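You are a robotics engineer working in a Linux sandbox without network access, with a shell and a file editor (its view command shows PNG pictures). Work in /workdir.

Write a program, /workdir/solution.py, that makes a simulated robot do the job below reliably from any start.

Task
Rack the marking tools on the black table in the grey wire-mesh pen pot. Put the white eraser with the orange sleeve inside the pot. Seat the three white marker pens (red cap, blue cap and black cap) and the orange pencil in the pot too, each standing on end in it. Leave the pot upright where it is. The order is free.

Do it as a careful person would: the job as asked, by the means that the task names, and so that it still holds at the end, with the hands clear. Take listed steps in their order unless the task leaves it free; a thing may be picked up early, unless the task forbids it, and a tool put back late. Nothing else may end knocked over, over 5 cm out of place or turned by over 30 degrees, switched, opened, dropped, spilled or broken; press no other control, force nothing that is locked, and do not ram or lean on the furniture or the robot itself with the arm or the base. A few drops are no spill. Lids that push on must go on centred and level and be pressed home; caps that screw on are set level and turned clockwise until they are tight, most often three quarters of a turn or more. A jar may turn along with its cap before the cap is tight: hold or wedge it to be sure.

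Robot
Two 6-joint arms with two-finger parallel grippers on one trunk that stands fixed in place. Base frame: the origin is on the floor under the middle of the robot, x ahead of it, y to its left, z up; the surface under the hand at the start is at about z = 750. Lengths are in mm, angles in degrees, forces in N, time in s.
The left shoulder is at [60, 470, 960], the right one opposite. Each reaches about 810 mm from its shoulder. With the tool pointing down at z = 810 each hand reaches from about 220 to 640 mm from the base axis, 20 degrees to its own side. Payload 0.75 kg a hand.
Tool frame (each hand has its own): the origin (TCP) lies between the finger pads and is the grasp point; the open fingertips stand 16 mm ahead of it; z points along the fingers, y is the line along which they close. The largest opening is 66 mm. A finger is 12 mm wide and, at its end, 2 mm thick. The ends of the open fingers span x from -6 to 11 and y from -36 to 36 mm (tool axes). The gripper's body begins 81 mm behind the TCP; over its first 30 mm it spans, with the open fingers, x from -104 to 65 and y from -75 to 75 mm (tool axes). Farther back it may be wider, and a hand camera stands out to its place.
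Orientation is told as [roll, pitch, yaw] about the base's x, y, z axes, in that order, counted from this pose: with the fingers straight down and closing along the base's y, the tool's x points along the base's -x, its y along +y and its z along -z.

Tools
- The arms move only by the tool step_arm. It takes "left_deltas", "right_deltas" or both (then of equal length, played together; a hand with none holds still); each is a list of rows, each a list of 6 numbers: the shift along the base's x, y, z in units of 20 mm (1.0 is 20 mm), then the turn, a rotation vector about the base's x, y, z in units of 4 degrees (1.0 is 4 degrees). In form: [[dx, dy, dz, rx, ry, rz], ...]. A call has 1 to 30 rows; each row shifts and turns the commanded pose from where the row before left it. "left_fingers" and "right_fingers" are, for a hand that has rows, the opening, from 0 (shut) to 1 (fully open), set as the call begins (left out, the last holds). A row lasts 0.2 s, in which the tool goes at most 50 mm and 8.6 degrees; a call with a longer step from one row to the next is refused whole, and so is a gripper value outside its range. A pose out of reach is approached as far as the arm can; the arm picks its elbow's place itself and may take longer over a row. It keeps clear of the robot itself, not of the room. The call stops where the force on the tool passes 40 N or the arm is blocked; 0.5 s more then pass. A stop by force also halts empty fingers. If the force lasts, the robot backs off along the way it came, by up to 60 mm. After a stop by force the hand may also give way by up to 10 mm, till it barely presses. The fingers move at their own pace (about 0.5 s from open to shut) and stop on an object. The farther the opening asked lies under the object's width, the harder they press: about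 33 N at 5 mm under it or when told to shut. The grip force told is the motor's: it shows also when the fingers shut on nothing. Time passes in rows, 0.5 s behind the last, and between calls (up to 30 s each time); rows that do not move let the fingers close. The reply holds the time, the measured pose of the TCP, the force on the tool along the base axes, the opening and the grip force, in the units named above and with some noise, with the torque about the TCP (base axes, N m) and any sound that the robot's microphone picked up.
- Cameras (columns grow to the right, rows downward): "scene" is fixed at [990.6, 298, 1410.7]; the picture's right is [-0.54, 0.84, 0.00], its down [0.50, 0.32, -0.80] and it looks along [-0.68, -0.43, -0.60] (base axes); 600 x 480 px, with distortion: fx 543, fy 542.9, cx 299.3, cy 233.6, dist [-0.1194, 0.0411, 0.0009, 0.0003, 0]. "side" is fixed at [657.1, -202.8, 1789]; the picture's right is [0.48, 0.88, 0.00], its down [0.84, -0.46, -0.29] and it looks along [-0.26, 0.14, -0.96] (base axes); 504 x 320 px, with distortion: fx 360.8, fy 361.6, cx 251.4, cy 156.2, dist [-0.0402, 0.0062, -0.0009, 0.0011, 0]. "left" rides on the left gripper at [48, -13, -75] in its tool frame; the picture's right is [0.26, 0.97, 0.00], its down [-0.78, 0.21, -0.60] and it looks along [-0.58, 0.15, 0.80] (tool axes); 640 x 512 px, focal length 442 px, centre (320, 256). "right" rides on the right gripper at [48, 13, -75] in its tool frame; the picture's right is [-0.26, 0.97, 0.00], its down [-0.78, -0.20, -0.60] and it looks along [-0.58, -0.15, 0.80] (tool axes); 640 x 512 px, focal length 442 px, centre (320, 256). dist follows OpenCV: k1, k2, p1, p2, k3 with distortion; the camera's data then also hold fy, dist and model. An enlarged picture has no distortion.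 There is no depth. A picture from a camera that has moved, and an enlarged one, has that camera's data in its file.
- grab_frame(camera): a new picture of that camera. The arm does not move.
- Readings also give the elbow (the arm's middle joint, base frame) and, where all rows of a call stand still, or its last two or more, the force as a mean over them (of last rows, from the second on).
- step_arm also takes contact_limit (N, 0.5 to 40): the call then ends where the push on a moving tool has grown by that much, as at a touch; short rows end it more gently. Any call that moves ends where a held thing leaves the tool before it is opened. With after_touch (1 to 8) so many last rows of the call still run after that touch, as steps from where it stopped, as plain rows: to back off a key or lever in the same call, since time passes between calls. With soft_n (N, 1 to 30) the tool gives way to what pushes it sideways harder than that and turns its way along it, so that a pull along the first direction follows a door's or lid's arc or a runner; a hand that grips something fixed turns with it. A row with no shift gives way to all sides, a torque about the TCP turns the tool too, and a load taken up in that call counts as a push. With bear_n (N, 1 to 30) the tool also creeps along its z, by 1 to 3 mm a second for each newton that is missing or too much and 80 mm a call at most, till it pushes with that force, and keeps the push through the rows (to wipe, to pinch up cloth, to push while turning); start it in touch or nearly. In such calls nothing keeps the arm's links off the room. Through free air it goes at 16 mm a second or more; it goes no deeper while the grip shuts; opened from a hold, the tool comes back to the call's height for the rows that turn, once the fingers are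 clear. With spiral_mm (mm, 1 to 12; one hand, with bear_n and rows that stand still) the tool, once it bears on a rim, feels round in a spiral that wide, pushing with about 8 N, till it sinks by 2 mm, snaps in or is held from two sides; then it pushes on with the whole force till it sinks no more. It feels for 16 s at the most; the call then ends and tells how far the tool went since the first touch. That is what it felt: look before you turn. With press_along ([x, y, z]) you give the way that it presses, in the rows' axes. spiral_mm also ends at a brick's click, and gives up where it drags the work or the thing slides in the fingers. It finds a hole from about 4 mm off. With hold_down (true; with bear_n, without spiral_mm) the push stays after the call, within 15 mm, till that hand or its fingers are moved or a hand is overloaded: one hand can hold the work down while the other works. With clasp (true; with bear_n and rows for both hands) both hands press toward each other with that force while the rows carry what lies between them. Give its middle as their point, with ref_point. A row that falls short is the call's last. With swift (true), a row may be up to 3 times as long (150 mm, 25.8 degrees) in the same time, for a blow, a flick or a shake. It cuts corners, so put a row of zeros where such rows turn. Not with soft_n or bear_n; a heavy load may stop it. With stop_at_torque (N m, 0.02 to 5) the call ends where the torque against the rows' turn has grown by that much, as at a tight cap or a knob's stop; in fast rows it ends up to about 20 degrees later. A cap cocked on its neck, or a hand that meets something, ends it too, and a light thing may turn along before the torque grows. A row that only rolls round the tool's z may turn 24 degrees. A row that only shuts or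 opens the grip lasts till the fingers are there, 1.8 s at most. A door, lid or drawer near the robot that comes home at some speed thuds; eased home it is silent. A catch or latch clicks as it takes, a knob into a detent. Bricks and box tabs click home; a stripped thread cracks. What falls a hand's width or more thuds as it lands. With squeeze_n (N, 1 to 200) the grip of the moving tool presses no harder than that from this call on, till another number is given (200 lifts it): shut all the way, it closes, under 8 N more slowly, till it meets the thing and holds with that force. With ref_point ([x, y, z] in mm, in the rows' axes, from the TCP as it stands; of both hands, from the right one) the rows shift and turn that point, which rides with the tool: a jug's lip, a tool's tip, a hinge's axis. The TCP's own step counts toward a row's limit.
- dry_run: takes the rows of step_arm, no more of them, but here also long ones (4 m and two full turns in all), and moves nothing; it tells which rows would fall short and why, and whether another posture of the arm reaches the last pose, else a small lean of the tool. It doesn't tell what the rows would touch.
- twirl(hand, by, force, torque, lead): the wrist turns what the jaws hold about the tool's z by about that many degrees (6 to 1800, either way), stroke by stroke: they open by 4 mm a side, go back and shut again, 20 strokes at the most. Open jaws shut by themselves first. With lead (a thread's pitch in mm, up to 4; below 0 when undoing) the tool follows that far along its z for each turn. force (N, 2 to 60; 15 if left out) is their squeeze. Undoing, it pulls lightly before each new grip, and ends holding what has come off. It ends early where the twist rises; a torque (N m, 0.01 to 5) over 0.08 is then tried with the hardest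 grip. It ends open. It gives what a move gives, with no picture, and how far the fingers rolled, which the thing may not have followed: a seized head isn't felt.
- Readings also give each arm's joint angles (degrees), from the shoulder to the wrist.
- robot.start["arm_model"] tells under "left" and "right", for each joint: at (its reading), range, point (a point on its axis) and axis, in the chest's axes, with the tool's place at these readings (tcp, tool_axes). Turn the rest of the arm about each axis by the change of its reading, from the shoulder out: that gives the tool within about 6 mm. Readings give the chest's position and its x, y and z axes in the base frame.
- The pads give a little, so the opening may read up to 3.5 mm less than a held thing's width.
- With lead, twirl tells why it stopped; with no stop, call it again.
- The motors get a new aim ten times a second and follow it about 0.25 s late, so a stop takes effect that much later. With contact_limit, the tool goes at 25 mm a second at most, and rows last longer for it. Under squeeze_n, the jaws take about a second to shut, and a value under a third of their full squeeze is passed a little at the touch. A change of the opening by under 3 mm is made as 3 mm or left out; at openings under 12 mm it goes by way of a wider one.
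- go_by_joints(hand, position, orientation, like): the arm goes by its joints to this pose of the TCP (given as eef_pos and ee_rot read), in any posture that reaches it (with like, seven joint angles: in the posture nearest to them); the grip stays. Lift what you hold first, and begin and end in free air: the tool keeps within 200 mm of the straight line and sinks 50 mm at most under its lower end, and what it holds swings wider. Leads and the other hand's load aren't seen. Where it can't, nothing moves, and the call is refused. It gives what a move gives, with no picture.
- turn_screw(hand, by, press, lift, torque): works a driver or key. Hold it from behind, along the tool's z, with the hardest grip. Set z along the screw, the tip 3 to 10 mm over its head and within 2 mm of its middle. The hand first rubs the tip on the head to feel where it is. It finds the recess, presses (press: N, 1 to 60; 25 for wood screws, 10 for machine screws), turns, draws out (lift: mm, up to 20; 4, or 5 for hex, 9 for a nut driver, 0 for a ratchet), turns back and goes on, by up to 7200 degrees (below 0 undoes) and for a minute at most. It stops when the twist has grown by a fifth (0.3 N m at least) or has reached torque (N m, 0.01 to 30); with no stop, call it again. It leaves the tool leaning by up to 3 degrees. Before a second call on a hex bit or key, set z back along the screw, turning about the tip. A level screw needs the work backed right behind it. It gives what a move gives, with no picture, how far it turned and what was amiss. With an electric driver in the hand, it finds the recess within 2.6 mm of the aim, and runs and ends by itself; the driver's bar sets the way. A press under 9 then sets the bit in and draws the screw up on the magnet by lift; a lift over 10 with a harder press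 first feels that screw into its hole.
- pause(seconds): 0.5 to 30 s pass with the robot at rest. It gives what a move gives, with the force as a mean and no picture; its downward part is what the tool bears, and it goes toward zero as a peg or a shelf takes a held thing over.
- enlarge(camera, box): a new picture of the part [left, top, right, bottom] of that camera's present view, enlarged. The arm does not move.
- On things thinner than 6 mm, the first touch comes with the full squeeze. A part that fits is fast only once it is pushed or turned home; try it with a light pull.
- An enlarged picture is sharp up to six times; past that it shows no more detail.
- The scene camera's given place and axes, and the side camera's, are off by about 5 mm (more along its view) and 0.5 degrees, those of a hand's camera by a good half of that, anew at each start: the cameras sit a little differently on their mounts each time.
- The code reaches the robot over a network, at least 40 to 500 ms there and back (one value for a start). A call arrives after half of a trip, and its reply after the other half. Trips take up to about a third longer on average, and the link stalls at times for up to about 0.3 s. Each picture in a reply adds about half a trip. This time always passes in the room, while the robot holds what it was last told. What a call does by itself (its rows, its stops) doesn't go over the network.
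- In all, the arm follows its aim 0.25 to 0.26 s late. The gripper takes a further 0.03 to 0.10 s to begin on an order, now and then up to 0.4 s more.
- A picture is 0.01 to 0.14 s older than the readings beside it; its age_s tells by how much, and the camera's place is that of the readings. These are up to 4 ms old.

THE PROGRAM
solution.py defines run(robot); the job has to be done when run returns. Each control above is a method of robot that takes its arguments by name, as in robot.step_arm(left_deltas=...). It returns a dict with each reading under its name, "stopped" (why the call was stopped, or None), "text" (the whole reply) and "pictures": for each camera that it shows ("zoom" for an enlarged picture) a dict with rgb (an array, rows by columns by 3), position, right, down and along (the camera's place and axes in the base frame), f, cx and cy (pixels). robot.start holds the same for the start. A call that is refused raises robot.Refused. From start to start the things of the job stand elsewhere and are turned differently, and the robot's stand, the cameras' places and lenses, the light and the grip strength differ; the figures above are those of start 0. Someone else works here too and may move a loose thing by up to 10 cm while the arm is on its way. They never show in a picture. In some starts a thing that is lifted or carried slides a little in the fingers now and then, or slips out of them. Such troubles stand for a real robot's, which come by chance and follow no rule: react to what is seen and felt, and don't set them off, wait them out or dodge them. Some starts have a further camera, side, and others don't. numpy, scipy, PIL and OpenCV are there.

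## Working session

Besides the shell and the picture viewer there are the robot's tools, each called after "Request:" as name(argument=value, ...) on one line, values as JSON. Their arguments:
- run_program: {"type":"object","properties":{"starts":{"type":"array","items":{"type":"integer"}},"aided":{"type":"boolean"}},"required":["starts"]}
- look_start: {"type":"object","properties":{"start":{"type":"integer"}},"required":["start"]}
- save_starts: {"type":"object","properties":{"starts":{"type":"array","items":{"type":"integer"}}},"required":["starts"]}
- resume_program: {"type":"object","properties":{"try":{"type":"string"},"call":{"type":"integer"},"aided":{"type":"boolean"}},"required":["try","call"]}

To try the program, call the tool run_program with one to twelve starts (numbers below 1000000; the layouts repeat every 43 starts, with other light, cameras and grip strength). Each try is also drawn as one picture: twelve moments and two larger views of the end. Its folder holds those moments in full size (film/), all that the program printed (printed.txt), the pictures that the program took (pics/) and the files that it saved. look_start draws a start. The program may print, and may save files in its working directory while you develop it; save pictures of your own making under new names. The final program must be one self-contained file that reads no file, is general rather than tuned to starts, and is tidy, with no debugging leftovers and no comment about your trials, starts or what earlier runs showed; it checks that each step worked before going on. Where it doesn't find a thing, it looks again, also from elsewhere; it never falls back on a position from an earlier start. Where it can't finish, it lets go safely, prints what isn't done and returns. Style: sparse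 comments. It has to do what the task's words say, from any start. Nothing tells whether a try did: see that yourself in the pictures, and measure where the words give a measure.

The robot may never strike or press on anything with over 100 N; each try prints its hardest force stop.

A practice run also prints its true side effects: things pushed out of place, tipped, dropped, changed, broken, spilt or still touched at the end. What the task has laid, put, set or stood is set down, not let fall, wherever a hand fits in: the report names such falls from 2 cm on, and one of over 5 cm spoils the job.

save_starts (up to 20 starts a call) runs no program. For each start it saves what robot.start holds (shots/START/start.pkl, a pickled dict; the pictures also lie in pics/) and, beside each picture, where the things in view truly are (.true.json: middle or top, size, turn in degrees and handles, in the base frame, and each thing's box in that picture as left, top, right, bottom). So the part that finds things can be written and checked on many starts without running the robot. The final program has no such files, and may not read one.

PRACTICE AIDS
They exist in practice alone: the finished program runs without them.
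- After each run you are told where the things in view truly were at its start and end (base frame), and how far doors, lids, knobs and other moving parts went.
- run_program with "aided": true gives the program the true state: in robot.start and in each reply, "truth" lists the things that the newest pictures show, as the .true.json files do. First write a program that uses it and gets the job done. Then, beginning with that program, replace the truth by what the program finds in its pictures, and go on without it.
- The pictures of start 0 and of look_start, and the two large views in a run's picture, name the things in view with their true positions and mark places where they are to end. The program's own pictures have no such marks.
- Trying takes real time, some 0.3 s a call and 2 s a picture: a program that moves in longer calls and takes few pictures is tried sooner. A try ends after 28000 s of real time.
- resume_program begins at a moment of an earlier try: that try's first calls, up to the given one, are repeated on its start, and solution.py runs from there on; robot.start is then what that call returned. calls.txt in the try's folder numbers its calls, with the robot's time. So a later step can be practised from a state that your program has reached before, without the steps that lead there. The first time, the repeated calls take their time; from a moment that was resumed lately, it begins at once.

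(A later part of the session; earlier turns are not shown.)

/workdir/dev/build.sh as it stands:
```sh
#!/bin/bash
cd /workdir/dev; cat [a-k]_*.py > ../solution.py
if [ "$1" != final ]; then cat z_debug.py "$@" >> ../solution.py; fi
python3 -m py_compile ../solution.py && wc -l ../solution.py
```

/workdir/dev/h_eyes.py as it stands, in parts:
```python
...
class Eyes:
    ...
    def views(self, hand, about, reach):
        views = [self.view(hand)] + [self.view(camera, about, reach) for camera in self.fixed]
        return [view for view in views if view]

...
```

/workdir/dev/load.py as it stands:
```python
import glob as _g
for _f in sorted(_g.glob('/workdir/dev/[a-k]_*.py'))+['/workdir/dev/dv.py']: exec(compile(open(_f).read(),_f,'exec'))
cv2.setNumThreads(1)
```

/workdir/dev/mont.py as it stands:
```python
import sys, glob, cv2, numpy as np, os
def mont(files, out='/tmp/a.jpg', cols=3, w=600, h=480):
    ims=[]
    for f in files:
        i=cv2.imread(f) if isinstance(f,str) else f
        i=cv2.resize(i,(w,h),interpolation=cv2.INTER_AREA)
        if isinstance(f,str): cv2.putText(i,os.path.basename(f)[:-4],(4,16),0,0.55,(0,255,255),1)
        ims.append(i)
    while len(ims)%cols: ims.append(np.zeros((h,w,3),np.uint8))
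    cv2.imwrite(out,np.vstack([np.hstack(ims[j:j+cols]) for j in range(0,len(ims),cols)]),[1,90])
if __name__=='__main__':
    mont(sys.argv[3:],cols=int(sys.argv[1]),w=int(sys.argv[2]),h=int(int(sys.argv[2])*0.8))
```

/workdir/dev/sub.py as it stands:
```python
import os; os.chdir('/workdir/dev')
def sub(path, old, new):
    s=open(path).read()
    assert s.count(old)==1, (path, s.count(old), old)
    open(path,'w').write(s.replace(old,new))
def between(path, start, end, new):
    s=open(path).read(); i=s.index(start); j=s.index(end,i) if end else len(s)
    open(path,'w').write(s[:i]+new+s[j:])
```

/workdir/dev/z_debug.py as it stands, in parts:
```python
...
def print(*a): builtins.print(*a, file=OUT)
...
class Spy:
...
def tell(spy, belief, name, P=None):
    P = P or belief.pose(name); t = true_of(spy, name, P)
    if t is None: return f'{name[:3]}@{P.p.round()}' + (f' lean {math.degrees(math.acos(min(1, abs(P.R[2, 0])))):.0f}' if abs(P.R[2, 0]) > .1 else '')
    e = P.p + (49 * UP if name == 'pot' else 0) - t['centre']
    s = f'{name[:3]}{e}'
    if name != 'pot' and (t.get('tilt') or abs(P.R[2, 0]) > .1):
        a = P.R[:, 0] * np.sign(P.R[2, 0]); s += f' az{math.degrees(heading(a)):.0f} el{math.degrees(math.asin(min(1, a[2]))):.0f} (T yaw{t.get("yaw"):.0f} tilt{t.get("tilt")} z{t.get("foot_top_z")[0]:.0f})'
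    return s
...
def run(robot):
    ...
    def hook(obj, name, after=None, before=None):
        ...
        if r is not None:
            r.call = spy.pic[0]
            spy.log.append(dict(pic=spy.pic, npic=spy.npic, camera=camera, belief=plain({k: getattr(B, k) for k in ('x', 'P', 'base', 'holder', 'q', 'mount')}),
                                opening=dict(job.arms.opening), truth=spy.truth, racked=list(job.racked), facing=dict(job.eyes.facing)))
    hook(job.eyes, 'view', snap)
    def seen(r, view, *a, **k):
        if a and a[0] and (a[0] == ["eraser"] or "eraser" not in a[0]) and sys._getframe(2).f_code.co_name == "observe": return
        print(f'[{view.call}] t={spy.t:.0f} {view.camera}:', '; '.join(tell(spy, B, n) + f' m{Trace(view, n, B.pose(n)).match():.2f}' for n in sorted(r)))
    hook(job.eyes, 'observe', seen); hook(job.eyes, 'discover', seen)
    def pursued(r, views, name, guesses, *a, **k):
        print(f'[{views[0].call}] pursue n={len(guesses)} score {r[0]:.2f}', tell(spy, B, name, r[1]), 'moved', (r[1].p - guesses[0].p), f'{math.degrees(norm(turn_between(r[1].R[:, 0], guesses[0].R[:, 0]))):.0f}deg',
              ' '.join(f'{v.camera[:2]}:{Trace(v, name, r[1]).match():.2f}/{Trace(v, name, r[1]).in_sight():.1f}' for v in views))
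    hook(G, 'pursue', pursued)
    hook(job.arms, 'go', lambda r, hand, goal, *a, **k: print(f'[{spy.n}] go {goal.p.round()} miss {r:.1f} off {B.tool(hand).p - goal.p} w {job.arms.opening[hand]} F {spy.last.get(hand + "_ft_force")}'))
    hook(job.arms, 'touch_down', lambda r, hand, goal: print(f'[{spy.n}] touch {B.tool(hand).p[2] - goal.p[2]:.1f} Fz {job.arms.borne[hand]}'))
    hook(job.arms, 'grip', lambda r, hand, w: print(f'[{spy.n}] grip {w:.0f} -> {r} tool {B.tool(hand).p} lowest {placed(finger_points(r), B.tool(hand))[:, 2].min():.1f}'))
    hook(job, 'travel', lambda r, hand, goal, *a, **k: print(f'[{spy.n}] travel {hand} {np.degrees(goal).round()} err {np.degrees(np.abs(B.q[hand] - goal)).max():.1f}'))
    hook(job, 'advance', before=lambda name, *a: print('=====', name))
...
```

```bash
cd /workdir/dev && cat j_job.py; cat brief.sh
```

```text
# ---------------------------------------------------------------- the job

ORDER = ["eraser", "red marker", "blue marker", "black marker", "pencil"]
ATTEMPTS = 14
FALLBACKS = {"pot": ("pot", "stand", "lay"), "stand": ("stand", "lay"), "lay": ("lay", "stand")}


def differs(a, b, shift, degrees):
    d = a.minus(b)
    return norm(d[:3]) > shift or norm(d[3:]) > rad(degrees)


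def nearer_hand(point):
    return min(HANDS, key=lambda hand: norm(SHOULDER[hand] - point))


class Job:
    def __init__(self, robot):
        self.robot, self.belief = robot, Belief()
        self.arms = Arms(robot, self.belief)
        self.eyes = Eyes(robot, self.belief, self.arms)
        self.racked, self.unconfirmed, self.last_held = self.eyes.racked, set(), {}
        self.parked = {hand: self.eyes.parking(hand) for hand in HANDS}
        self.calibrated, self.waiting, self.exit, self.goal = set(), set(), {}, {}
        self.failed, self.bumps = ({name: [] for name in TOOLS} for _ in range(2))
        self.relays, self.attempts, self.put_off = (dict.fromkeys(TOOLS, 0) for _ in range(3))

    def held(self, hand):
        return next((name for name, holder in self.belief.holder.items() if holder == hand), None)

    def slipped(self, hand, name):
        return self.arms.opening[hand] < 0.45 * grip_width(name, self.belief.own_pose(name))

    def planner(self, name):
        return Planner(self.eyes, name, self.bumps[name])

    def travel(self, hand, goal, opening=None):
        if goal is None:
            raise Setback(f"the {hand} arm can't get there")
        arms, name = self.arms, self.held(hand)
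        carried = placed(SHAPES[name].balls, self.belief.own_pose(name)) if name else None
        for slowness in (1, 1.5, 2.5, 4):
            lift = route(self.belief, hand, goal, Room(self.belief, [name]), carried)
            stopped = arms.swing(hand, goal, lift, slowness, opening)
            if not stopped or "force" not in stopped:
                break
        if stopped:
            raise Setback(f"the {hand} arm stopped: {stopped}")
        if hand in arms.adrift:
            self.attempt(arms.jump, hand, solve(hand, arms.command[hand]))

    def park(self, *hands):
        for hand in hands:
            if np.abs(self.belief.q[hand] - self.parked[hand]).max() > rad(6):
                self.travel(hand, self.parked[hand])

    def look_at(self, hand, target, azimuth, tilt, distance, **wishes):
        q = viewpoint(self.belief, hand, target, azimuth, rad(tilt), distance, **wishes)
        self.travel(hand, q, FULL_OPENING)

    def use(self, hand):
        """Clears the other arm away; the first time, looks from several sides to learn how this one truly stands."""
        belief = self.belief
        self.park(*(other for other in HANDS if other != hand))
        if hand in self.calibrated or "pot" not in belief.base:
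            return
        handy = SHOULDER[hand] + vec(330, -200 * SIDE[hand], 0)
        near = sorted((name for name in belief.base if name not in self.racked), key=lambda name: norm(belief.pose(name).p - handy))
        target = np.mean([belief.pose(name).p for name in near[:2] + ["pot"]], 0)
        outward = heading(target - SHOULDER[hand])
        for turn, tilt, distance, rolled in ((0, 10, 380, False), (60, 20, 300, False), (-60, 20, 300, False),
                                             (-50, 40, 330, True), (50, 40, 330, True)):
            q = viewpoint(belief, hand, target, outward + rad(turn), rad(tilt), distance, rolled)
            if q is not None:
                self.travel(hand, q)
                self.eyes.observe(self.eyes.view(hand))
        self.calibrated.add(hand)

    def missing(self):
        return [name for name in SHAPES if name not in self.belief.base]

    def survey(self):
        self.park(*HANDS)
        views = [self.eyes.view(camera) for camera in self.eyes.fixed]
        for view in views if self.belief.base else ():
            self.eyes.observe(view)
        self.eyes.discover(views, self.missing())
        self.eyes.map_table(views[0])
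        return views

    def sweep(self, name):
        """Searches the table closer up: with the fixed cameras, then with those of the empty hands."""
        belief, eyes = self.belief, self.eyes
        spots = [vec(x, y, TABLE) for y in (0, 230, -230, 440, -440) for x in (330, 520, 700)]
        for camera in sorted(eyes.fixed, reverse=True):
            for spot in spots:
                view = name not in belief.base and eyes.view(camera, spot, 190)
                if view:
                    eyes.discover([view], self.missing(), spot, 130, 2)
        for spot in sorted(spots, key=lambda spot: spot[1] < 0):
            hand = "left" if spot[1] >= 0 else "right"
            if name not in belief.base and not self.held(hand):
                self.use(hand)
                self.look_at(hand, spot, heading(spot - SHOULDER[hand]), 10, 380)
                eyes.discover([eyes.view(hand)], self.missing(), spot, 220, 4)

    def find(self, name):
        """Looks for a thing on the table and, if it left the fingers near the pot, in there."""
        belief = self.belief
        self.survey()
        last = self.last_held.get(name)
        if name not in belief.base and last and norm((last.p - belief.pose("pot").p)[:2]) < 200:
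            hand = nearer_hand(belief.pose("pot").p)
            self.use(hand)
            self.rack(hand, name, last)
        if name not in belief.base:
            self.sweep(name)
        if name not in belief.base and last and inside(name, last, belief.pose("pot").p, 6):
            belief.put(name, last, LOOSE)
            self.racked.append(name)
            self.unconfirmed.add(name)
        if name not in belief.base:
            self.eyes.ruled_out[name].clear()
            for other in TOOLS if name == "pot" else [name]:
                self.attempts[other] += ATTEMPTS // 4
            raise Setback(f"the {name} can't be found")

    def look_over(self, hand, name, azimuth):
        """Makes sure from above where a thing lies."""
        belief, eyes = self.belief, self.eyes
        self.use(hand)
        for turn, distance in ((0, 240), (60, 320)):
            pose = belief.pose(name)
            self.look_at(hand, pose.p, azimuth + rad(turn), 10, distance, watched=pose(SHAPES[name].balls[::2, :3]))
            if name in eyes.observe(eyes.view(hand), hunt=name):
                eyes.sightings[name].append(belief.pose(name).p)
                return
        eyes.lose(name)
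        raise Setback(f"the {name} isn't where it was")

    def approach(self, name):
        """Chooses a hand and a grasp that still fit after a near look."""
        for _ in range(4):
            planned = self.belief.pose(name)
            hand, grasp = self.planner(name).grasp(self.failed[name], self.relays[name])
            hand = hand or nearer_hand(planned.p)
            self.look_over(hand, name, heading(-grasp.tool(planned).R[:, 0] if grasp else planned.p - SHOULDER[hand]))
            if not differs(self.belief.pose(name), planned, 7, 6):
                if grasp:
                    return hand, grasp
                self.waiting.add(name)
                self.put_off[name] += 1
                if self.put_off[name] % 3 == 0:
                    self.eyes.lose(name, for_good=True)
                raise Setback(f"there is no way to take the {name} now")
        raise Setback(f"the {name} keeps moving")

    def pick(self, hand, grasp):
        belief, arms, name = self.belief, self.arms, grasp.name
        planned = belief.pose(name)

        def tool(height):
            return grasp.tool(belief.pose(name)).moved(height * UP)

        self.travel(hand, belief.joints(hand, tool(60)), grasp.opening)
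        self.exit[hand] = tool(60)
        self.failed[name].append(tool(0))
        for height, within in ((60, 6), (18, 2.5)):
            arms.go(hand, tool(height), within)
            seen = self.eyes.confirm(hand, name)
            if not seen or differs(belief.pose(name), planned, 10, 10):
                if not seen:
                    self.eyes.lose(name)
                raise Setback(f"the {name} isn't where it was")
        arms.go(hand, tool(10), 2.0, pace=5)
        if on_end(planned):
            arms.go(hand, tool(0), 2.5, pace=3)
        else:
            arms.touch_down(hand, tool(0))
        if belief.tool(hand).p[2] > tool(5).p[2]:
            raise Setback(f"the fingers don't get down beside the {name}")
        if not -5 < arms.grip(hand, 0) - grasp.width < 5:
            arms.grip(hand, max(grasp.opening, arms.opening[hand] + 8))
            if sum(norm(other.p - planned.p) < 90 for other in self.failed[name]) >= 3:
                self.failed[name].clear()
                self.eyes.lose(name, for_good=True)
            raise Setback(f"the fingers missed the {name}")
        belief.put(name, squared(name, grasp.grip), HELD, hand)
        self.goal[name] = grasp.goal
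        self.failed[name].pop()
        arms.go(hand, belief.tool(hand).moved(20 * UP), 20, pace=5)
        self.leave(hand)

    def leave(self, hand):
        """Goes back up the way the hand came down."""
        if hand in self.exit:
            self.arms.go(hand, self.exit[hand], 15, pace=8)
            del self.exit[hand]

    def inspect(self, hand, name):
        """Looks at the held thing and its surroundings from all cameras; returns what they confirm."""
        belief = self.belief
        if self.slipped(hand, name):
            raise Setback(f"the {name} has slipped out")
        about, pot = belief.pose(name).p, belief.pose("pot").p
        over_pot = norm((about - pot)[:2]) < 100
        if over_pot:
            belief.loosen("pot", on_table("pot", 0.7, 0))
        views = self.eyes.views(hand, (about + pot + 50 * UP) / 2 if over_pot else about, 140)
        seen = self.eyes.check_grip(views, name)
        for other in self.racked if over_pot else ():
            self.eyes.check_racked(views, other, enough=0.42)
        return seen

    def choose_placing(self, hand, name):
        planner, options = self.planner(name), []
        for goal in FALLBACKS[self.goal[name]]:
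            if goal != "stand" or name == "eraser":
                options.append(planner.placing(hand, self.belief.own_pose(name), goal))
                if options[-1].cost < 9 + self.attempts[name]:
                    break
        best = min(options, key=lambda placing: placing.cost)
        if best.pose is None:
            raise Setback(f"there is no place for the {name}")
        return best

    def deliver(self, hand, name):
        """Takes a held thing to the pot, or to a place on the table from which it is better taken."""
        belief = self.belief
        self.inspect(hand, name)
        for _ in range(4):
            placing, grip, pot = self.choose_placing(hand, name), belief.own_pose(name), belief.pose("pot").p
            top = 60 if placing.goal != "pot" else 120 if name == "eraser" else 150
            contents = {other: belief.pose(other) for other in self.racked}
            self.travel(hand, belief.joints(hand, placing.tool(grip, top)))
            if "pot" not in self.inspect(hand, name) and placing.goal == "pot":
                self.hunt_pot()
            shift = (belief.pose("pot").p - pot) * (1, 1, 0)
            stirred = any(differs(belief.pose(other), pose.moved(shift), 5, 8) for other, pose in contents.items())
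            if norm(shift) < 6 and not stirred and not differs(belief.own_pose(name), grip, 6, 7):
                placing.pose = placing.pose.moved(shift * (placing.goal == "pot"))
                return self.lower(hand, name, placing, top)
        raise Setback(f"the {name} or the pot doesn't keep still")

    def hunt_pot(self):
        for camera in self.eyes.fixed:
            view = self.eyes.view(camera, self.belief.pose("pot").p + 50 * UP, 220)
            if view and self.eyes.observe(view, ["pot"], "pot"):
                return
        self.park(*HANDS)
        if not self.eyes.observe(self.eyes.view("scene"), ["pot"], "pot"):
            self.eyes.discover([self.eyes.view(camera) for camera in self.eyes.fixed], ["pot"])
        raise Setback("the pot wasn't to be seen under the hand")

    def lower(self, hand, name, placing, top):
        belief, arms = self.belief, self.arms

        def tool(height):
            return placing.tool(belief.own_pose(name), height)

        self.exit[hand] = tool(top)
        for height in [h for h in (top - 8, 110, 82, 45, 12) if h < top - 5]:
            foot = foot_of(name, belief.own_pose(name))[0]
            if arms.go(hand, tool(height), 2.0, (foot, PINCH), 8) > 6:
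                self.bumps[name].append((*(belief.tool(hand)(foot) - 5 * UP), 5))
                raise Setback(f"something is in the way of the {name}")
            if height in (110, 45) and placing.goal == "pot":
                belief.loosen(name, HELD / 9)
                if name not in self.eyes.observe(self.eyes.view(hand)):
                    self.inspect(hand, name)
        arms.go(hand, tool(-1.5), 20, pace=3)
        pose = self.last_held[name] = belief.pose(name)
        arms.grip(hand, max(grip_width(name, belief.own_pose(name)) + (5 if name == "eraser" else 8), 15))
        if placing.goal == "pot":
            belief.put(name, pose, LOOSE)
            belief.loosen("pot", on_table("pot", 1.5, 0))
        else:
            self.eyes.lay(name, pose, 4)
            self.relays[name] += placing.goal == "lay"
        arms.go(hand, belief.tool(hand).moved(placing.way * 25), 20, pace=4)
        self.leave(hand)
        if placing.goal == "pot":
            self.rack(hand, name, pose)

    def rack(self, hand, name, pose):
        """Looks into the pot, notes how everything in it stands, and counts this thing as racked if it is there."""
        belief, eyes, seen = self.belief, self.eyes, set()
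        belief.put(name, pose, LOOSE)
        self.racked.append(name)
        try:
            for turn in (0, 70, -70):
                middle = belief.pose("pot").p + 70 * UP
                self.look_at(hand, middle, heading(middle - SHOULDER[hand]) + rad(turn), 15, 260)
                views = eyes.views(hand, middle, 100)
                for view in views:
                    eyes.observe(view, ["pot"])
                seen |= {other for other in self.racked if other not in seen and eyes.check_racked(views, other, other == name)}
                self.unconfirmed -= seen
                if name in seen:
                    break
        finally:
            if name not in seen:
                belief.drop(self.racked.pop())

    def recover(self):
        """Brings the hands back into free air and notes what has been lost."""
        self.belief.loosen("pot", on_table("pot", 2.5, 0))
        for hand in HANDS:
            self.arms.rest(hand)
            name = self.held(hand)
            if name and self.slipped(hand, name):
                self.last_held[name] = self.belief.pose(name)
                self.belief.drop(name)
            self.leave(hand)

    def let_go(self, hand, name):
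        """Lays down a thing that can't be racked."""
        self.goal[name] = "lay"
        for _ in range(2):
            if self.held(hand) and not self.attempt(self.deliver, hand, name):
                self.attempt(self.recover)
        if self.held(hand):
            tool = self.exit[hand] = self.belief.tool(hand)
            lowest = placed(np.vstack([finger_points(20), placed(SHAPES[name].balls, self.belief.own_pose(name))]), tool)
            self.attempt(self.arms.go, hand, tool.moved(UP * (TABLE - (lowest[:, 2] - lowest[:, 3]).min())), 20)
            self.arms.grip(hand, self.arms.opening[hand] + 10)
            self.belief.drop(name)
            self.leave(hand)

    def advance(self, name):
        """One pick and one placing that bring a thing nearer to the pot."""
        for needed in ("pot", name):
            if needed not in self.belief.base:
                self.find(needed)
        if name not in self.racked:
            if not self.belief.holder[name]:
                self.pick(*self.approach(name))
            self.deliver(self.belief.holder[name], name)
            self.waiting.clear()

    def begin(self):
        for hand in HANDS:
            self.attempt(self.arms.jump, hand, self.parked[hand])
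        for view in self.survey():
            self.eyes.observe(view, [name for name in TOOLS if name in self.belief.base])
            self.eyes.remember(view)

    def take_stock(self):
        """With the hands clear, makes sure that nothing counted as racked lies on the table."""
        self.park(*HANDS)
        for name in self.eyes.strays(self.eyes.view("scene")):
            self.racked.remove(name)
            self.belief.drop(name)

    def attempt(self, step, *arguments):
        try:
            step(*arguments)
        except (Setback, self.robot.Refused) as trouble:
            print(trouble)
            return False
        return True

    def next_thing(self):
        left = [name for name in ORDER if name not in self.racked and self.attempts[name] < ATTEMPTS]
        return min(left, key=lambda name: (not self.belief.holder.get(name), name in self.waiting), default=None)

    def run(self):
        self.attempt(self.begin)
        while self.next_thing():
            name = self.next_thing()
            self.attempts[name] += 1
            if not self.attempt(self.advance, name):
                self.attempt(self.recover)
            if self.belief.holder.get(name) and self.attempts[name] >= ATTEMPTS:
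                self.attempt(self.let_go, self.belief.holder[name], name)
            if not self.next_thing():
                self.attempt(self.take_stock)
        for name in ORDER:
            if name not in self.racked:
                print(f"Not done: the {name} isn't in the pot.")
            elif name in self.unconfirmed:
                print(f"The {name} was let go in the pot, but couldn't be seen there.")


def run(robot):
    Job(robot).run()
#!/bin/bash
# brief.sh run : key events only
grep -vE '^\[[0-9]+\] (t=|go |travel|pursue)|^lay |^   TRUE|^(left|right|scene|side) ' /workdir/runs/$1/dbg.txt | cut -c1-${2:-150}
```

```bash
cd /workdir/dev && python3 - <<'EOF'
from sub import *
sub('z_debug.py', "hook(job.eyes, 'observe', seen); hook(job.eyes, 'discover', seen)", """hook(job.eyes, 'observe', seen)
    hook(job.eyes, 'discover', lambda r, views, names, *a: print(f'[{views[0].call}] discover', '; '.join(tell(spy, B, n) if n in B.base else n + ' NOT FOUND' for n in names)))""")
EOF
./build.sh
```

```text
2219 ../solution.py
```

Request:
run_program(starts=[17,21,14,22,26,7], aided=true)

```text
start 17: the program ran to its end; ended at 96 s after 26 calls; force stops 0; side effects: none; picture: runs/015_start17/film.png
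truly, at the start (base frame, mm): eraser middle [578.0, 66.0, 756.0], turned -106.0 degrees; pen pot middle [630.0, 172.0, 799.0], turned -138.0 degrees; marker pen middle [531.0, 308.0, 759.0], turned -150.0 degrees; marker pen middle [383.0, 338.0, 759.0], turned 51.0 degrees; marker pen middle [365.0, -163.0, 759.0], turned -68.0 degrees; orange pencil middle [363.0, 10.0, 753.0], turned 174.0 degrees; white tailor's chalk middle [350.0, -67.0, 753.0], turned -90.0 degrees
truly, at the end (base frame, mm): eraser middle [578.0, 66.0, 756.0], turned -106.0 degrees; pen pot middle [630.0, 172.0, 799.0], turned -138.0 degrees; marker pen middle [531.0, 308.0, 759.0], turned -150.0 degrees; marker pen middle [383.0, 338.0, 759.0], turned 51.0 degrees; marker pen middle [365.0, -163.0, 759.0], turned -68.0 degrees; orange pencil middle [363.0, 10.0, 753.0], turned 174.0 degrees; white tailor's chalk middle [350.0, -67.0, 753.0], turned -90.0 degrees; small card sheet middle [757.0, -155.0, 750.0], its own corners [[625.0, -30.0, 750.0], [684.0, -321.0, 750.0], [890.0, -279.0, 751.0], [830.0, 12.0, 750.0]], 100% lying open; frayed cloth sliver middle [759.0, -282.0, 756.0], its own corners [[746.0, -269.0, 751.0], [766.0, -300.0, 762.0], [768.0, -294.0, 761.0], [755.0, -271.0, 753.0]], 100% lying open; large card sheet middle [920.0, -146.0, 786.0], its own corners [[736.0, 2.0, 751.0], [761.0, -300.0, 755.0], [1136.0, -279.0, 807.0], [1050.0, 19.0, 802.0]], 100% lying open; narrow cloth offcut middle [715.0, -329.0, 751.0], its own corners [[645.0, -275.0, 751.0], [699.0, -378.0, 752.0], [782.0, -349.0, 750.0], [784.0, -295.0, 762.0]], 100% lying open
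Traceback (most recent call last): | cpu 33 calls 26 pictures 10 attempts {'eraser': 1, 'pencil': 0, 'red m

start 21: the program ran to its end; ended at 607 s after 279 calls; force stops 0; side effects: none; picture: runs/015_start21/film.png
truly, at the start (base frame, mm): eraser middle [593.0, -215.0, 756.0], turned 79.0 degrees; pen pot middle [500.0, -104.0, 799.0], turned -90.0 degrees; marker pen middle [555.0, 139.0, 759.0], turned 109.0 degrees; marker pen middle [479.0, 81.0, 759.0], turned -106.0 degrees; marker pen middle [438.0, -372.0, 759.0], turned 56.0 degrees; orange pencil middle [388.0, -142.0, 753.0], turned 106.0 degrees; white tailor's chalk middle [350.0, -304.0, 753.0], turned -90.0 degrees
truly, at the end (base frame, mm): eraser middle [502.0, -101.0, 785.0], turned 122.0 degrees; pen pot middle [500.0, -104.0, 799.0], turned -90.0 degrees; marker pen middle [522.0, -108.0, 821.0], turned -27.0 degrees; marker pen middle [492.0, -80.0, 821.0], turned -87.0 degrees; marker pen middle [499.0, -127.0, 821.0], turned -15.0 degrees; orange pencil middle [478.0, -120.0, 817.0], turned 45.0 degrees; white tailor's chalk middle [350.0, -304.0, 753.0], turned -90.0 degrees
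cpu 102 calls 279 pictures 101 attempts {'eraser': 2, 'pencil': 1, 're

start 14: the program ran to its end; ended at 786 s after 378 calls; force stops 0; side effects: none; picture: runs/015_start14/film.png
truly, at the start (base frame, mm): eraser middle [420.0, -127.0, 756.0], turned -152.0 degrees; pen pot middle [500.0, 35.0, 799.0], turned -54.0 degrees; marker pen middle [601.0, 77.0, 759.0], turned 72.0 degrees; marker pen middle [441.0, 196.0, 759.0], turned -124.0 degrees; marker pen middle [417.0, -251.0, 759.0], turned 135.0 degrees; orange pencil middle [387.0, 31.0, 753.0], turned -130.0 degrees; white tailor's chalk middle [350.0, -146.0, 753.0], turned -90.0 degrees
truly, at the end (base frame, mm): eraser middle [503.0, 25.0, 785.0], turned 45.0 degrees; pen pot middle [499.0, 34.0, 799.0], turned -53.0 degrees; marker pen middle [520.0, 37.0, 821.0], turned -64.0 degrees; marker pen middle [501.0, 55.0, 821.0], turned -17.0 degrees; marker pen middle [481.0, 22.0, 821.0], turned -91.0 degrees; orange pencil middle [511.0, 10.0, 816.0], turned 7.0 degrees; white tailor's chalk middle [350.0, -146.0, 753.0], turned -90.0 degrees
the black marker isn't where it was | [280] TEXT ['stopped in row 7 (right hand): the held thing left the to | the right arm stopped: stopped in row 7 (right hand): the held thing l | cpu 117 calls 378 pictures 132 attempts {'eraser': 3, 'pencil': 1, 're

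start 22: the program ran to its end; ended at 647 s after 310 calls; force stops 0; side effects: none; picture: runs/015_start22/film.png
truly, at the start (base frame, mm): eraser middle [537.0, -218.0, 756.0], turned 128.0 degrees; pen pot middle [455.0, 41.0, 799.0], turned -165.0 degrees; marker pen middle [589.0, 213.0, 759.0], turned -51.0 degrees; marker pen middle [295.0, 225.0, 759.0], turned 8.0 degrees; marker pen middle [421.0, -145.0, 759.0], turned -123.0 degrees; orange pencil middle [291.0, -14.0, 753.0], turned 55.0 degrees; white tailor's chalk middle [330.0, -150.0, 753.0], turned -90.0 degrees
truly, at the end (base frame, mm): eraser middle [471.0, 57.0, 785.0], turned -119.0 degrees; pen pot middle [455.0, 41.0, 799.0], turned -164.0 degrees; marker pen middle [476.0, 30.0, 821.0], turned -105.0 degrees; marker pen middle [454.0, 15.0, 822.0], turned 43.0 degrees; marker pen middle [438.0, 52.0, 821.0], turned 7.0 degrees; orange pencil middle [433.0, 25.0, 818.0], turned -154.0 degrees; white tailor's chalk middle [330.0, -150.0, 753.0], turned -90.0 degrees
cpu 99 calls 310 pictures 107 attempts {'eraser': 2, 'pencil': 1, 'red

start 26: the program ran to its end; ended at 621 s after 314 calls; force stops 1, the hardest at 40 N; side effects: none; picture: runs/015_start26/film.png
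truly, at the start (base frame, mm): eraser middle [532.0, -206.0, 756.0], turned 94.0 degrees; pen pot middle [500.0, -78.0, 799.0], turned -90.0 degrees; marker pen middle [556.0, 125.0, 759.0], turned -73.0 degrees; marker pen middle [421.0, 152.0, 759.0], turned 62.0 degrees; marker pen middle [532.0, -315.0, 759.0], turned -41.0 degrees; orange pencil middle [373.0, -144.0, 753.0], turned 62.0 degrees; white tailor's chalk middle [350.0, -278.0, 753.0], turned -90.0 degrees
truly, at the end (base frame, mm): eraser middle [509.0, -73.0, 785.0], turned 125.0 degrees; pen pot middle [500.0, -78.0, 799.0], turned -90.0 degrees; marker pen middle [500.0, -55.0, 821.0], turned -82.0 degrees; marker pen middle [517.0, -97.0, 821.0], turned 74.0 degrees; marker pen middle [493.0, -93.0, 821.0], turned -23.0 degrees; orange pencil middle [476.0, -77.0, 816.0], turned -8.0 degrees
[164] TEXT ['stopped in row 6 (right hand): the held thing left the to | the right arm stopped: stopped in row 6 (right hand): the held thing l | cpu 122 calls 314 pictures 110 attempts {'eraser': 2, 'pencil': 1, 're

start 7: the program ran to its end; ended at 591 s after 311 calls; force stops 0; side effects: none; picture: runs/015_start7/film.png
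truly, at the start (base frame, mm): eraser middle [383.0, 111.0, 756.0], turned -161.0 degrees; pen pot middle [532.0, 161.0, 799.0], turned 104.0 degrees; marker pen middle [414.0, 331.0, 759.0], turned -91.0 degrees; marker pen middle [281.0, 327.0, 759.0], turned -84.0 degrees; marker pen middle [403.0, -124.0, 759.0], turned -112.0 degrees; orange pencil middle [373.0, 196.0, 753.0], turned -143.0 degrees; white tailor's chalk middle [250.0, -39.0, 753.0], turned -90.0 degrees
truly, at the end (base frame, mm): eraser middle [539.0, 155.0, 785.0], turned 125.0 degrees; pen pot middle [533.0, 160.0, 799.0], turned 104.0 degrees; marker pen middle [552.0, 172.0, 821.0], turned -85.0 degrees; marker pen middle [526.0, 137.0, 821.0], turned 0.0 degrees; marker pen middle [516.0, 164.0, 821.0], turned -84.0 degrees; orange pencil middle [535.0, 186.0, 817.0], turned 91.0 degrees; narrow cloth offcut middle [615.0, -379.0, 751.0], its own corners [[544.0, -325.0, 751.0], [599.0, -428.0, 752.0], [682.0, -399.0, 750.0], [684.0, -345.0, 762.0]], 100% lying open
cpu 92 calls 311 pictures 111 attempts {'eraser': 2, 'pencil': 1, 'red
```

```bash
cd /workdir/dev && tail -40 ../runs/015_start17/dbg.txt | cut -c1-200; echo ------; ./brief.sh 015_start14 | head -90
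```

```text
                        ~~~~~~~~~~~~^^^^^^
  File "solution.py", line 2164, in g
    r = f(*a, **k)
  File "solution.py", line 1231, in observe
    return self.observe(view, [name for name in names if name != "eraser"], hunt) | self.observe(view, ["eraser"], hunt)
                                                                                    ~~~~~~~~~~~~^^^^^^^^^^^^^^^^^^^^^^^^
  File "solution.py", line 2164, in g
    r = f(*a, **k)
  File "solution.py", line 1234, in observe
    pose = self.locate(view, name, 120 if name == hunt else 0)
  File "solution.py", line 1194, in locate
    options += search(view, [name], expected.p, min(3 * sigma + 12, 90) + reach, doubt, 2)[name]
               ~~~~~~^^^^^^^^^^^^^^^^^^^^^^^^^^^^^^^^^^^^^^^^^^^^^^^^^^^^^^^^^^^^^^^^^^^^^
  File "solution.py", line 633, in search
    places["eraser"] = eraser_places(view, centre, half + 30, count + 1)
                       ~~~~~~~~~~~~~^^^^^^^^^^^^^^^^^^^^^^^^^^^^^^^^^^^^
  File "solution.py", line 568, in eraser_places
    out[-1] += sorted(guesses, key=lambda guess: -agreement([view], "eraser", guess, 2.5))[:2]
               ~~~~~~^^^^^^^^^^^^^^^^^^^^^^^^^^^^^^^^^^^^^^^^^^^^^^^^^^^^^^^^^^^^^^^^^^^^^
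  File "solution.py", line 568, in <lambda>
    out[-1] += sorted(guesses, key=lambda guess: -agreement([view], "eraser", guess, 2.5))[:2]
                                                  ~~~~~~~~~^^^^^^^^^^^^^^^^^^^^^^^^^^^^^^
  File "solution.py", line 652, in agreement
    trace, reach = Trace(view, name, pose), float(np.clip(tolerance * view.scale(pose.p), 1.5, 7))
                   ~~~~~^^^^^^^^^^^^^^^^^^
  File "solution.py", line 321, in __init__
    rows = SHAPES[name].outline(pose.inv()(view.pose.p))
  File "solution.py", line 264, in outline
    return np.vstack(out)
           ~~~~~~~~~^^^^^
    return _nx.concatenate(arrs, 0, dtype=dtype, casting=casting)
           ~~~~~~~~~~~~~~~^^^^^^^^^^^^^^^^^^^^^^^^^^^^^^^^^^^^^^^
ValueError: need at least one array to concatenate

cpu 33 calls 26 pictures 10 attempts {'eraser': 1, 'pencil': 0, 'red marker': 0, 'blue marker': 0, 'black marker': 0}
left [0. 0. 0. 0. 0. 0.] [0. 0. 0.] [0. 0. 0.] sd [2.2 2.2 3.5]
right [-0.2 -0.   0.1  0.5 -0.5 -2.2] [-1.5 -1.1 -0.5] [ 1.2 -1.9 -0.6] sd [0.8 1.1 1.4]
scene [ 3.2  2.6 -5.5] [-0.3  0.2  0. ]
side [-1.2  0.8 -5.5] [ 0.   0.2 -0.1]
------
[1] jump left
[2] jump right
[3] discover pot[11.3 -1.4 -0. ]; era[14.  -4.9 -0. ]; pen[10.6 -4.3  0.6]; red[10.6 -1.   0. ]; blu[-7.4 -8.5  0. ]; bla[-6.  -7.5  0. ]
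===== eraser
plan right cost 4.1 lay slant -102 tool [ 430. -127.  767.] az 29 cpu 35
[33] touch 2.7 Fz 8.8
[34] grip 0 -> 20.7 tool [ 431.3 -123.2  770.5] lowest 753.1
lower lay cost 1.6 foot [ 476.7 -105.7  756. ] top [423.3 -74.3 756. ] az -31
[49] grip 28 -> 27.9 tool [453.2 -93.8 770.1] lowest 752.8
===== eraser
plan left cost 2.8 stand slant 48 tool [426. -78. 767.] az -31 cpu 45
[80] touch 2.4 Fz 10.4
[81] grip 0 -> 21.0 tool [422.2 -81.  769.7] lowest 752.5
lower stand cost 2.4 foot [330.  60. 750.] top [330.  60. 812.] az -90
[97] grip 27 -> 26.7 tool [330.3  72.7 812.3] lowest 799.0
===== eraser
plan left cost 1.9 pot slant -16 tool [328.  59. 819.] az 0 cpu 54
[110] grip 0 -> 10.5 tool [328.1  59.2 819.7] lowest 802.1
lower pot cost 2.2 foot [ 7.4 -9.5  3.4] top [ 7.4 -9.5 65.4] az -49
[129] grip 18 -> 18.3 tool [512.4  23.6 824.9] lowest 807.2
===== red marker
plan left cost 4.6 lay slant 46 tool [607.  81. 770.] az -97 cpu 60
[148] touch 1.6 Fz 7.1
[149] grip 0 -> 15.3 tool [606.1  79.5 769.4] lowest 751.6
lower lay cost 0.4 foot [569.5 247.5 759. ] top [570.5 112.5 759. ] az -90
[163] grip 26 -> 26.1 tool [571.6 182.4 769.1] lowest 752.3
===== red marker
plan left cost 0.1 pot slant 50 tool [571. 239. 767.] az -90 cpu 63
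[180] touch 1.0 Fz 8.9
[181] grip 0 -> 18.9 tool [570.3 238.2 768.4] lowest 751.0
lower pot cost 0.1 foot [22.5  2.5  0.5] top [ 22.5   2.5 135.5] az -89
[203] grip 27 -> 27.0 tool [526.9  43.6 881.6] lowest 868.9
===== blue marker
plan left cost 2.3 pot slant 50 tool [481. 241. 767.] az -124 cpu 71
[222] touch 1.6 Fz 5.2
[223] grip 0 -> 15.6 tool [481.2 240.3 768.9] lowest 751.5
lower pot cost 0.1 foot [ 2.5 17.5  0.4] top [  2.5  17.5 135.4] az -14
[242] grip 28 -> 27.6 tool [498.5  51.8 879.9] lowest 867.2
===== black marker
plan right cost 0.0 pot slant 50 tool [ 382. -213.  767.] az -45 cpu 77
the black marker isn't where it was
!!!!! RECOVER 259
===== black marker
plan right cost 0.3 pot slant 50 tool [ 378. -328.  767.] az 60 cpu 77
plan right cost 0.0 pot slant 50 tool [ 333. -262.  767.] az -45 cpu 79
[277] touch 2.6 Fz 11.1
[278] grip 0 -> 16.5 tool [ 333.  -260.3  770. ] lowest 752.5
[280] STOP stopped in row 7 (right hand): the held thing left the tool; the commanded pose is now the measured one
[280] TEXT ['stopped in row 7 (right hand): the held thing left the tool; the commanded pose is now the measured one']
the right arm stopped: stopped in row 7 (right hand): the held thing left the tool; the commanded pose is now the measured one
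!!!!! RECOVER 280
===== black marker
[285] jump right
[286] discover bla[ 6.7 -2.4 -1. ] az135 el0 (T yaw135 tilt108 z747)
plan right cost 0.1 pot slant 50 tool [ 326. -259.  767.] az -45 cpu 88
[298] touch 2.6 Fz 7.6
[299] grip 0 -> 16.8 tool [ 325.7 -256.7  770.1] lowest 752.6
lower pot cost 0.1 foot [-22.5  -0.    0.4] top [-22.5   0.  135.4] az 30
[323] grip 26 -> 26.4 tool [469.4  25.  881.8] lowest 868.9
===== pencil
plan right cost 1.8 pot slant 66 tool [366.  -4. 768.] az 50 cpu 94
[343] touch 1.9 Fz 8.6
[344] grip 0 -> 6.3 tool [370.7  -3.2 769.8] lowest 751.9
lower pot cost 1.8 foot [ -6.7 -23.    7.4] top [  8.8 -31.9 134.1] az 93
[369] grip 15 -> 15.3 tool [510.8 -12.9 862.9] lowest 851.9
strays []
cpu 117 calls 378 pictures 132 attempts {'eraser': 3, 'pencil': 1, 'red marker': 2, 'blue marker': 1, 'black marker': 3}
```

```bash
cd /workdir/dev && ./brief.sh 015_start26 | head -90
```

```text
[1] jump left
[2] jump right
[3] discover pot[-8.9 -1.5 -0. ]; era[1.2 7.6 0. ]; pen[-7.9  1.4  0.6]; red[-8.8 -1.3  0. ]; blu[-11.2  -1.3   0. ]; bla[2.2 9.9 0. ]
===== eraser
plan right cost 1.8 stand slant 55 tool [ 530. -231.  768.] az 94 cpu 34
[32] touch 1.7 Fz 10.1
[33] grip 0 -> 21.1 tool [ 533.4 -229.9  769.4] lowest 751.7
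lower stand cost 2.0 foot [ 570. -210.  750.] top [ 570. -210.  812.] az 1
[48] grip 28 -> 28.1 tool [ 558.3 -210.6  806.1] lowest 794.2
===== eraser
plan right cost 1.5 pot slant -16 tool [ 571. -212.  819.] az 89 cpu 41
[60] grip 0 -> 10.5 tool [ 572.5 -212.2  818.2] lowest 800.6
lower pot cost 1.9 foot [9.1 5.2 3.2] top [ 9.1  5.3 65.2] az 28
[78] grip 18 -> 17.6 tool [506.3 -71.5 828.9] lowest 811.2
===== red marker
plan left cost 0.3 pot slant 50 tool [537. 183. 767.] az -73 cpu 46
[114] touch 2.1 Fz 11.8
[115] STOP stopped in row 1 (left hand): the force on the tool passed its limit at 40 N (the readings are from after the stop); the commanded pose is 
[116] grip 0 -> 15.6 tool [538.9 181.  770. ] lowest 752.6
[124] jump left
lower pot cost 0.2 foot [-2.5 22.5  0.4] top [ -2.5  22.5 135.4] az -75
[139] grip 27 -> 26.5 tool [493.7 -44.1 880.3] lowest 867.5
===== blue marker
plan right cost 0.2 pot slant 58 tool [391. 104. 768.] az 62 cpu 58
[161] touch 1.5 Fz 7.3
[162] grip 0 -> 15.6 tool [388.6 107.2 769.4] lowest 751.5
[164] STOP stopped in row 6 (right hand): the held thing left the tool; the commanded pose is now the measured one
[164] TEXT ['stopped in row 6 (right hand): the held thing left the tool; the commanded pose is now the measured one']
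the right arm stopped: stopped in row 6 (right hand): the held thing left the tool; the commanded pose is now the measured one
!!!!! RECOVER 164
===== blue marker
[170] jump right
[171] discover blu[-4.   2.9  0. ]
plan right cost 0.2 pot slant 58 tool [387. 102. 768.] az 61 cpu 67
[190] touch 1.4 Fz 7.7
[191] grip 0 -> 15.6 tool [390.  101.2 769. ] lowest 751.2
lower pot cost 0.0 foot [ 15.  -17.5   0.3] top [ 15.  -17.5 135.3] az 75
[213] grip 26 -> 26.5 tool [ 512.2 -103.3  876.8] lowest 865.5
===== black marker
plan right cost 0.0 pot slant 50 tool [ 487. -272.  767.] az -41 cpu 85
[233] touch 1.5 Fz 9.7
[234] grip 0 -> 15.6 tool [ 487.8 -271.7  769. ] lowest 751.6
lower pot cost 0.0 foot [-12.5 -15.    0.3] top [-12.5 -15.  135.3] az -15
[254] grip 26 -> 26.5 tool [477.6 -89.3 880.6] lowest 868.1
===== pencil
plan right cost 1.2 pot slant 50 tool [ 345. -189.  767.] az 62 cpu 94
[274] touch 1.4 Fz 12.5
[275] grip 0 -> 6.6 tool [ 347.9 -189.1  768.9] lowest 751.5
lower pot cost 0.0 foot [-15.    2.5   0.3] top [-32.8   2.5 127. ] az -27
[304] grip 15 -> 15.6 tool [455.2 -66.7 867.7] lowest 855.7
strays []
cpu 122 calls 314 pictures 110 attempts {'eraser': 2, 'pencil': 1, 'red marker': 1, 'blue marker': 2, 'black marker': 1}
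```

```bash
cd /workdir/dev && head -60 ../runs/015_start17/dbg.txt | cut -c1-220; cat dv.py
```

```text
[1] jump left
[2] jump right
lay pencil [362.9  16.5 753.6]
lay red marker [532.8 319.3 759. ]
lay blue marker [381.8 349.9 759. ]
lay pot [631.4 180.7 750. ]
lay eraser [580.   74.8 756. ]
lay black marker [ 351.9 -120.9  759. ]
[3] discover pot[-0.4 -0.5 -0. ]; era[1.  1.3 0. ]; pen[0.5 0.1 0.6]; red[1.  0.1 0. ]; blu[-0.2  0.9  0. ]; bla[-12.4  37.6   0. ]
[3] t=4 scene: bla[-11.8  36.2   0. ] m0.78; blu[ 0.4 -3.   0. ] m0.90; era[ 0.8 -1.1  0. ] m0.87; pen[ 1.  -2.   0.6] m0.97; red[ 0.9 -3.6  0. ] m0.95
[4] t=4 side: bla[-13.2  37.   -0. ] m0.72; blu[-1.3 -2.2 -0. ] m0.90; era[-0.8 -0.8  0. ] m0.83; pen[-0.4 -1.3  0.6] m0.83; red[-0.8 -3.2  0. ] m0.95
===== eraser
plan right cost 7.0 lay slant 43 tool [569.  41. 767.] az 52 cpu 31
[5] travel right [52. 16. 80. -0. 74.  0.] err 0.3
[6] t=40 right: era[ 2.5 -1.2  0. ] m0.82; pen[ 6.1 -2.3  0.6] m0.50; pot[ 0.4 -3.1 -0.1] m0.56; red[ 2.5 -3.3  0. ] m0.89
[7] travel right [ 32.  44.  50.  20.  82. -80.] err 0.2
lay eraser [583.2  73.3 756.5]
[8] t=45 right: blu[ 1.  -2.2  0. ] m0.85; era[5.6 7.8 0. ] m0.74; pen[ 5.8 -2.9  0.6] m0.54; red[ 1.6 -2.9  0. ] m0.90
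[10] travel right [ 70.  44.  51. -20.  82.  83.] err 0.5
lay eraser [580.   64.7 755.6]
[11] t=53 right: bla[-11.8  38.   -0. ] m0.77; era[ 2.  -1.2 -0. ] m0.76; pen[ 5.9 -2.3  0.6] m0.61
[13] travel right [  70.   34.   63.  -40.   71. -100.] err 0.2
[14] t=65 right: era[ 0.2 -1.4 -0. ] m0.77; pen[ 0.2 -0.4  0.6] m0.57
[17] travel right [ 33.  34.  64.  39.  71. 104.] err 0.3
[18] t=81 right: bla[-12.5  38.6   0. ] m0.80; era[ 0.1 -1.5 -0. ] m0.80; pen[ 0.2 -0.6  0.6] m0.70
[20] travel right [44. 49. 54.  4. 53. -8.] err 0.2
[21] t=90 right: era[ 0.5 -0.7  0. ] m0.79; pot[-1.  -1.4 -0.1] m0.54
[22] travel right [ 43.  62.  44.  17.  29. -21.] err 0.6
[23] go [572.  41. 827.] miss 0.3 off [ 0.3 -0.2  0.1] w 48.0 F [-6.4, -5.4, 4.7]
[24] t=94 right: era[ 0.8 -0.9  0. ] m0.82; pot[-0.7 -1.1 -0.2] m0.15
[25] go [572.  41. 785.] miss 1.4 off [-1.  -0.8 -1. ] w 48.0 F [-23.5, -20.3, 7.0]
Traceback (most recent call last):
  File "solution.py", line 2212, in run
    try: job.run()
         ~~~~~~~^^
  File "solution.py", line 2104, in run
    if not self.attempt(self.advance, name):
           ~~~~~~~~~~~~^^^^^^^^^^^^^^^^^^^^
  File "solution.py", line 2089, in attempt
    step(*arguments)
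    ~~~~^^^^^^^^^^^^
  File "solution.py", line 2164, in g
    r = f(*a, **k)
  File "solution.py", line 2069, in advance
    self.pick(*self.approach(name))
    ~~~~~~~~~^^^^^^^^^^^^^^^^^^^^^^
  File "solution.py", line 1902, in pick
    seen = self.eyes.confirm(hand, name)
  File "solution.py", line 1313, in confirm
    if view and name in self.observe(view):
                        ~~~~~~~~~~~~^^^^^^
  File "solution.py", line 2164, in g
    r = f(*a, **k)
  File "solution.py", line 1231, in observe
    return self.observe(view, [name for name in names if name != "eraser"], hunt) | self.observe(view, ["eraser"], hunt)
                                                                                    ~~~~~~~~~~~~^^^^^^^^^^^^^^^^^^^^^^^^
  File "solution.py", line 2164, in g
    r = f(*a, **k)
  File "solution.py", line 1234, in observe
    pose = self.locate(view, name, 120 if name == hunt else 0)
import pickle, json, glob, os, sys, time
np.set_printoptions(precision=1, suppress=True, linewidth=200)
def truth_things(tr, view=None):
    out=[]
    for t in tr:
        n={'pen pot':'pot','eraser':'eraser','orange pencil':'pencil','marker pen':'marker'}.get(t['name'])
        if n: out.append((n,t))
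    return out
def start_truth(i):
    s=pickle.load(open(f'/workdir/shots/{i}/start.pkl','rb'))
    v=View(s['pictures']['scene'],'scene'); res={}
    for n,t in truth_things(json.load(open(f'/workdir/shots/{i}/pics/000_scene.true.json'))['things']):
        x,y,_=t['centre']; yaw=rad(t['yaw'])
        if n=='marker':
            P=lying('red marker',x,y,yaw); P=P.moved(P.R[:,1]*-0.0)
            c=np.median(sample(v.rgb,v.pixels(P([[a,b,0] for a in range(30,60,4) for b in (-3,0,3)]))),0)
            res.setdefault('m',[]).append((c,P))
        else: res[n]=lying(n,x,y,yaw)
    m=res.pop('m'); m.sort(key=lambda a:a[0][0]-a[0][2])
    for n,(c,P) in zip(['blue marker','black marker','red marker'],m): res[n]=P
    return s,res
def draw(view, items, gain=1.0):
    im=np.clip(view.rgb[...,::-1]*gain,0,255).astype(np.uint8).copy()
    im[view.clear<0.5]=im[view.clear<0.5]//2+np.array([40,0,0],np.uint8)
    for it in items:
        name,pose=it[:2]; col=it[2] if len(it)>2 else (0,255,0)
        t=Trace(view,name,pose)
        for u in t.uv[t.weight>0]:
            if np.all(np.abs(u)<3000): cv2.circle(im,(int(round(u[0]*4)),int(round(u[1]*4))),4,col,-1,cv2.LINE_AA,2)
    return im
from mont import mont
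def tool_pose(o,h): return Pose(o[h+'_eef_pos'], Rotation.from_euler('xyz',o[h+'_ee_rot'],degrees=True).as_matrix()@DOWN)
def deg6(d): return np.r_[d[:3],np.degrees(d[3:])]
def unplain(o):
    if isinstance(o,tuple) and o and o[0]=='pose': return Pose(o[1],o[2])
    if isinstance(o,dict): return {k:unplain(v) for k,v in o.items()}
    return o
class Dummy: pass
_logs={}
def replay(run, call):
    """Eyes (with belief as before that picture) and the view taken at that call."""
    d=f'/workdir/runs/{run}'
    if run not in _logs: _logs[run]=pickle.load(open(d+'/log.pkl','rb'))
    e=[e for e in _logs[run] if e['pic'][0]==call][0]
    files=sorted((f for f in glob.glob(d+'/pics/*.png') if not os.path.basename(f).startswith('000_')),key=lambda f:int(os.path.basename(f).split('_')[0]))
    pic=dict(e['pic'][2]); pic['rgb']=cv2.imread(files[e['npic']-1])[...,::-1]
    B=Belief()
    for k,v in unplain(e['belief']).items(): setattr(B,k,copy.deepcopy(v))
    E=Eyes.__new__(Eyes); E.belief=B; E.arms=Dummy(); E.arms.opening=e['opening']; E.racked=list(e['racked']); E.facing=dict(e['facing']); E.ruled_out={n:[] for n in SHAPES}; E.fixed={}; E.sightings={n:[] for n in SHAPES}; E.backgrounds={}
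    v=View(pic,e['camera']); v.file=files[e['npic']-1]; v.truth=e['truth']; v.call=call
    if e['camera'] in HANDS: hide_fingers(v,v.told@B.mount[e['camera']].inv(),e['opening'][e['camera']])
    E.furnish(v)
    return E,v
import copy
def calls_of(run):
    if run not in _logs: _logs[run]=pickle.load(open(f'/workdir/runs/{run}/log.pkl','rb'))
    return [(e['pic'][0],e['camera']) for e in _logs[run]]
def show(run, calls, cols=3, w=520, gain=1.0):
    ims=[]
    for c in calls:
        E,v=replay(run,c); im=draw(v,[(n,E.belief.pose(n)) for n in E.belief.base],gain); im=cv2.resize(im,(640,512)); cv2.putText(im,f'{run[4:]} {c} {v.camera}',(4,20),0,0.7,(0,255,255),2); ims.append(im)
    return ims
def votes_pic(v,name,P,size=500,label=''):
    t=Trace(v,name,P); votes,seen=t.votes(); H=size/2
    im=v.rgb[...,::-1].astype(np.uint8).copy(); c0=np.clip(t.uv,0,v.size).mean(0); h=min(max(np.ptp(t.uv,axis=0).max()*.8,30),400)
    M=np.array([[H/h,0,H-c0[0]*H/h],[0,H/h,H-c0[1]*H/h]]); im=cv2.warpAffine(im,M,(size,size))
    for u,a,s in zip(t.uv,votes,seen):
        q=M@np.r_[u,1]
        if np.abs(q).max()<3000: cv2.circle(im,(int(q[0]),int(q[1])),3,(255,0,0) if s==0 else (0,int(255*max(a,0)),int(255*min(1,1-a))),-1)
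    cv2.putText(im,f'{label} {t.match():.2f}',(4,20),0,0.6,(0,255,255),2)
    return im
```

```bash
cd /workdir/dev && cat t29.py && python3 t29.py 015_start17 18 21 24 26
```

```text
exec(open('load.py').read())
run=sys.argv[1]
ims=show(run,[int(c) for c in sys.argv[2:]])
mont(ims,w=640,h=512)
```

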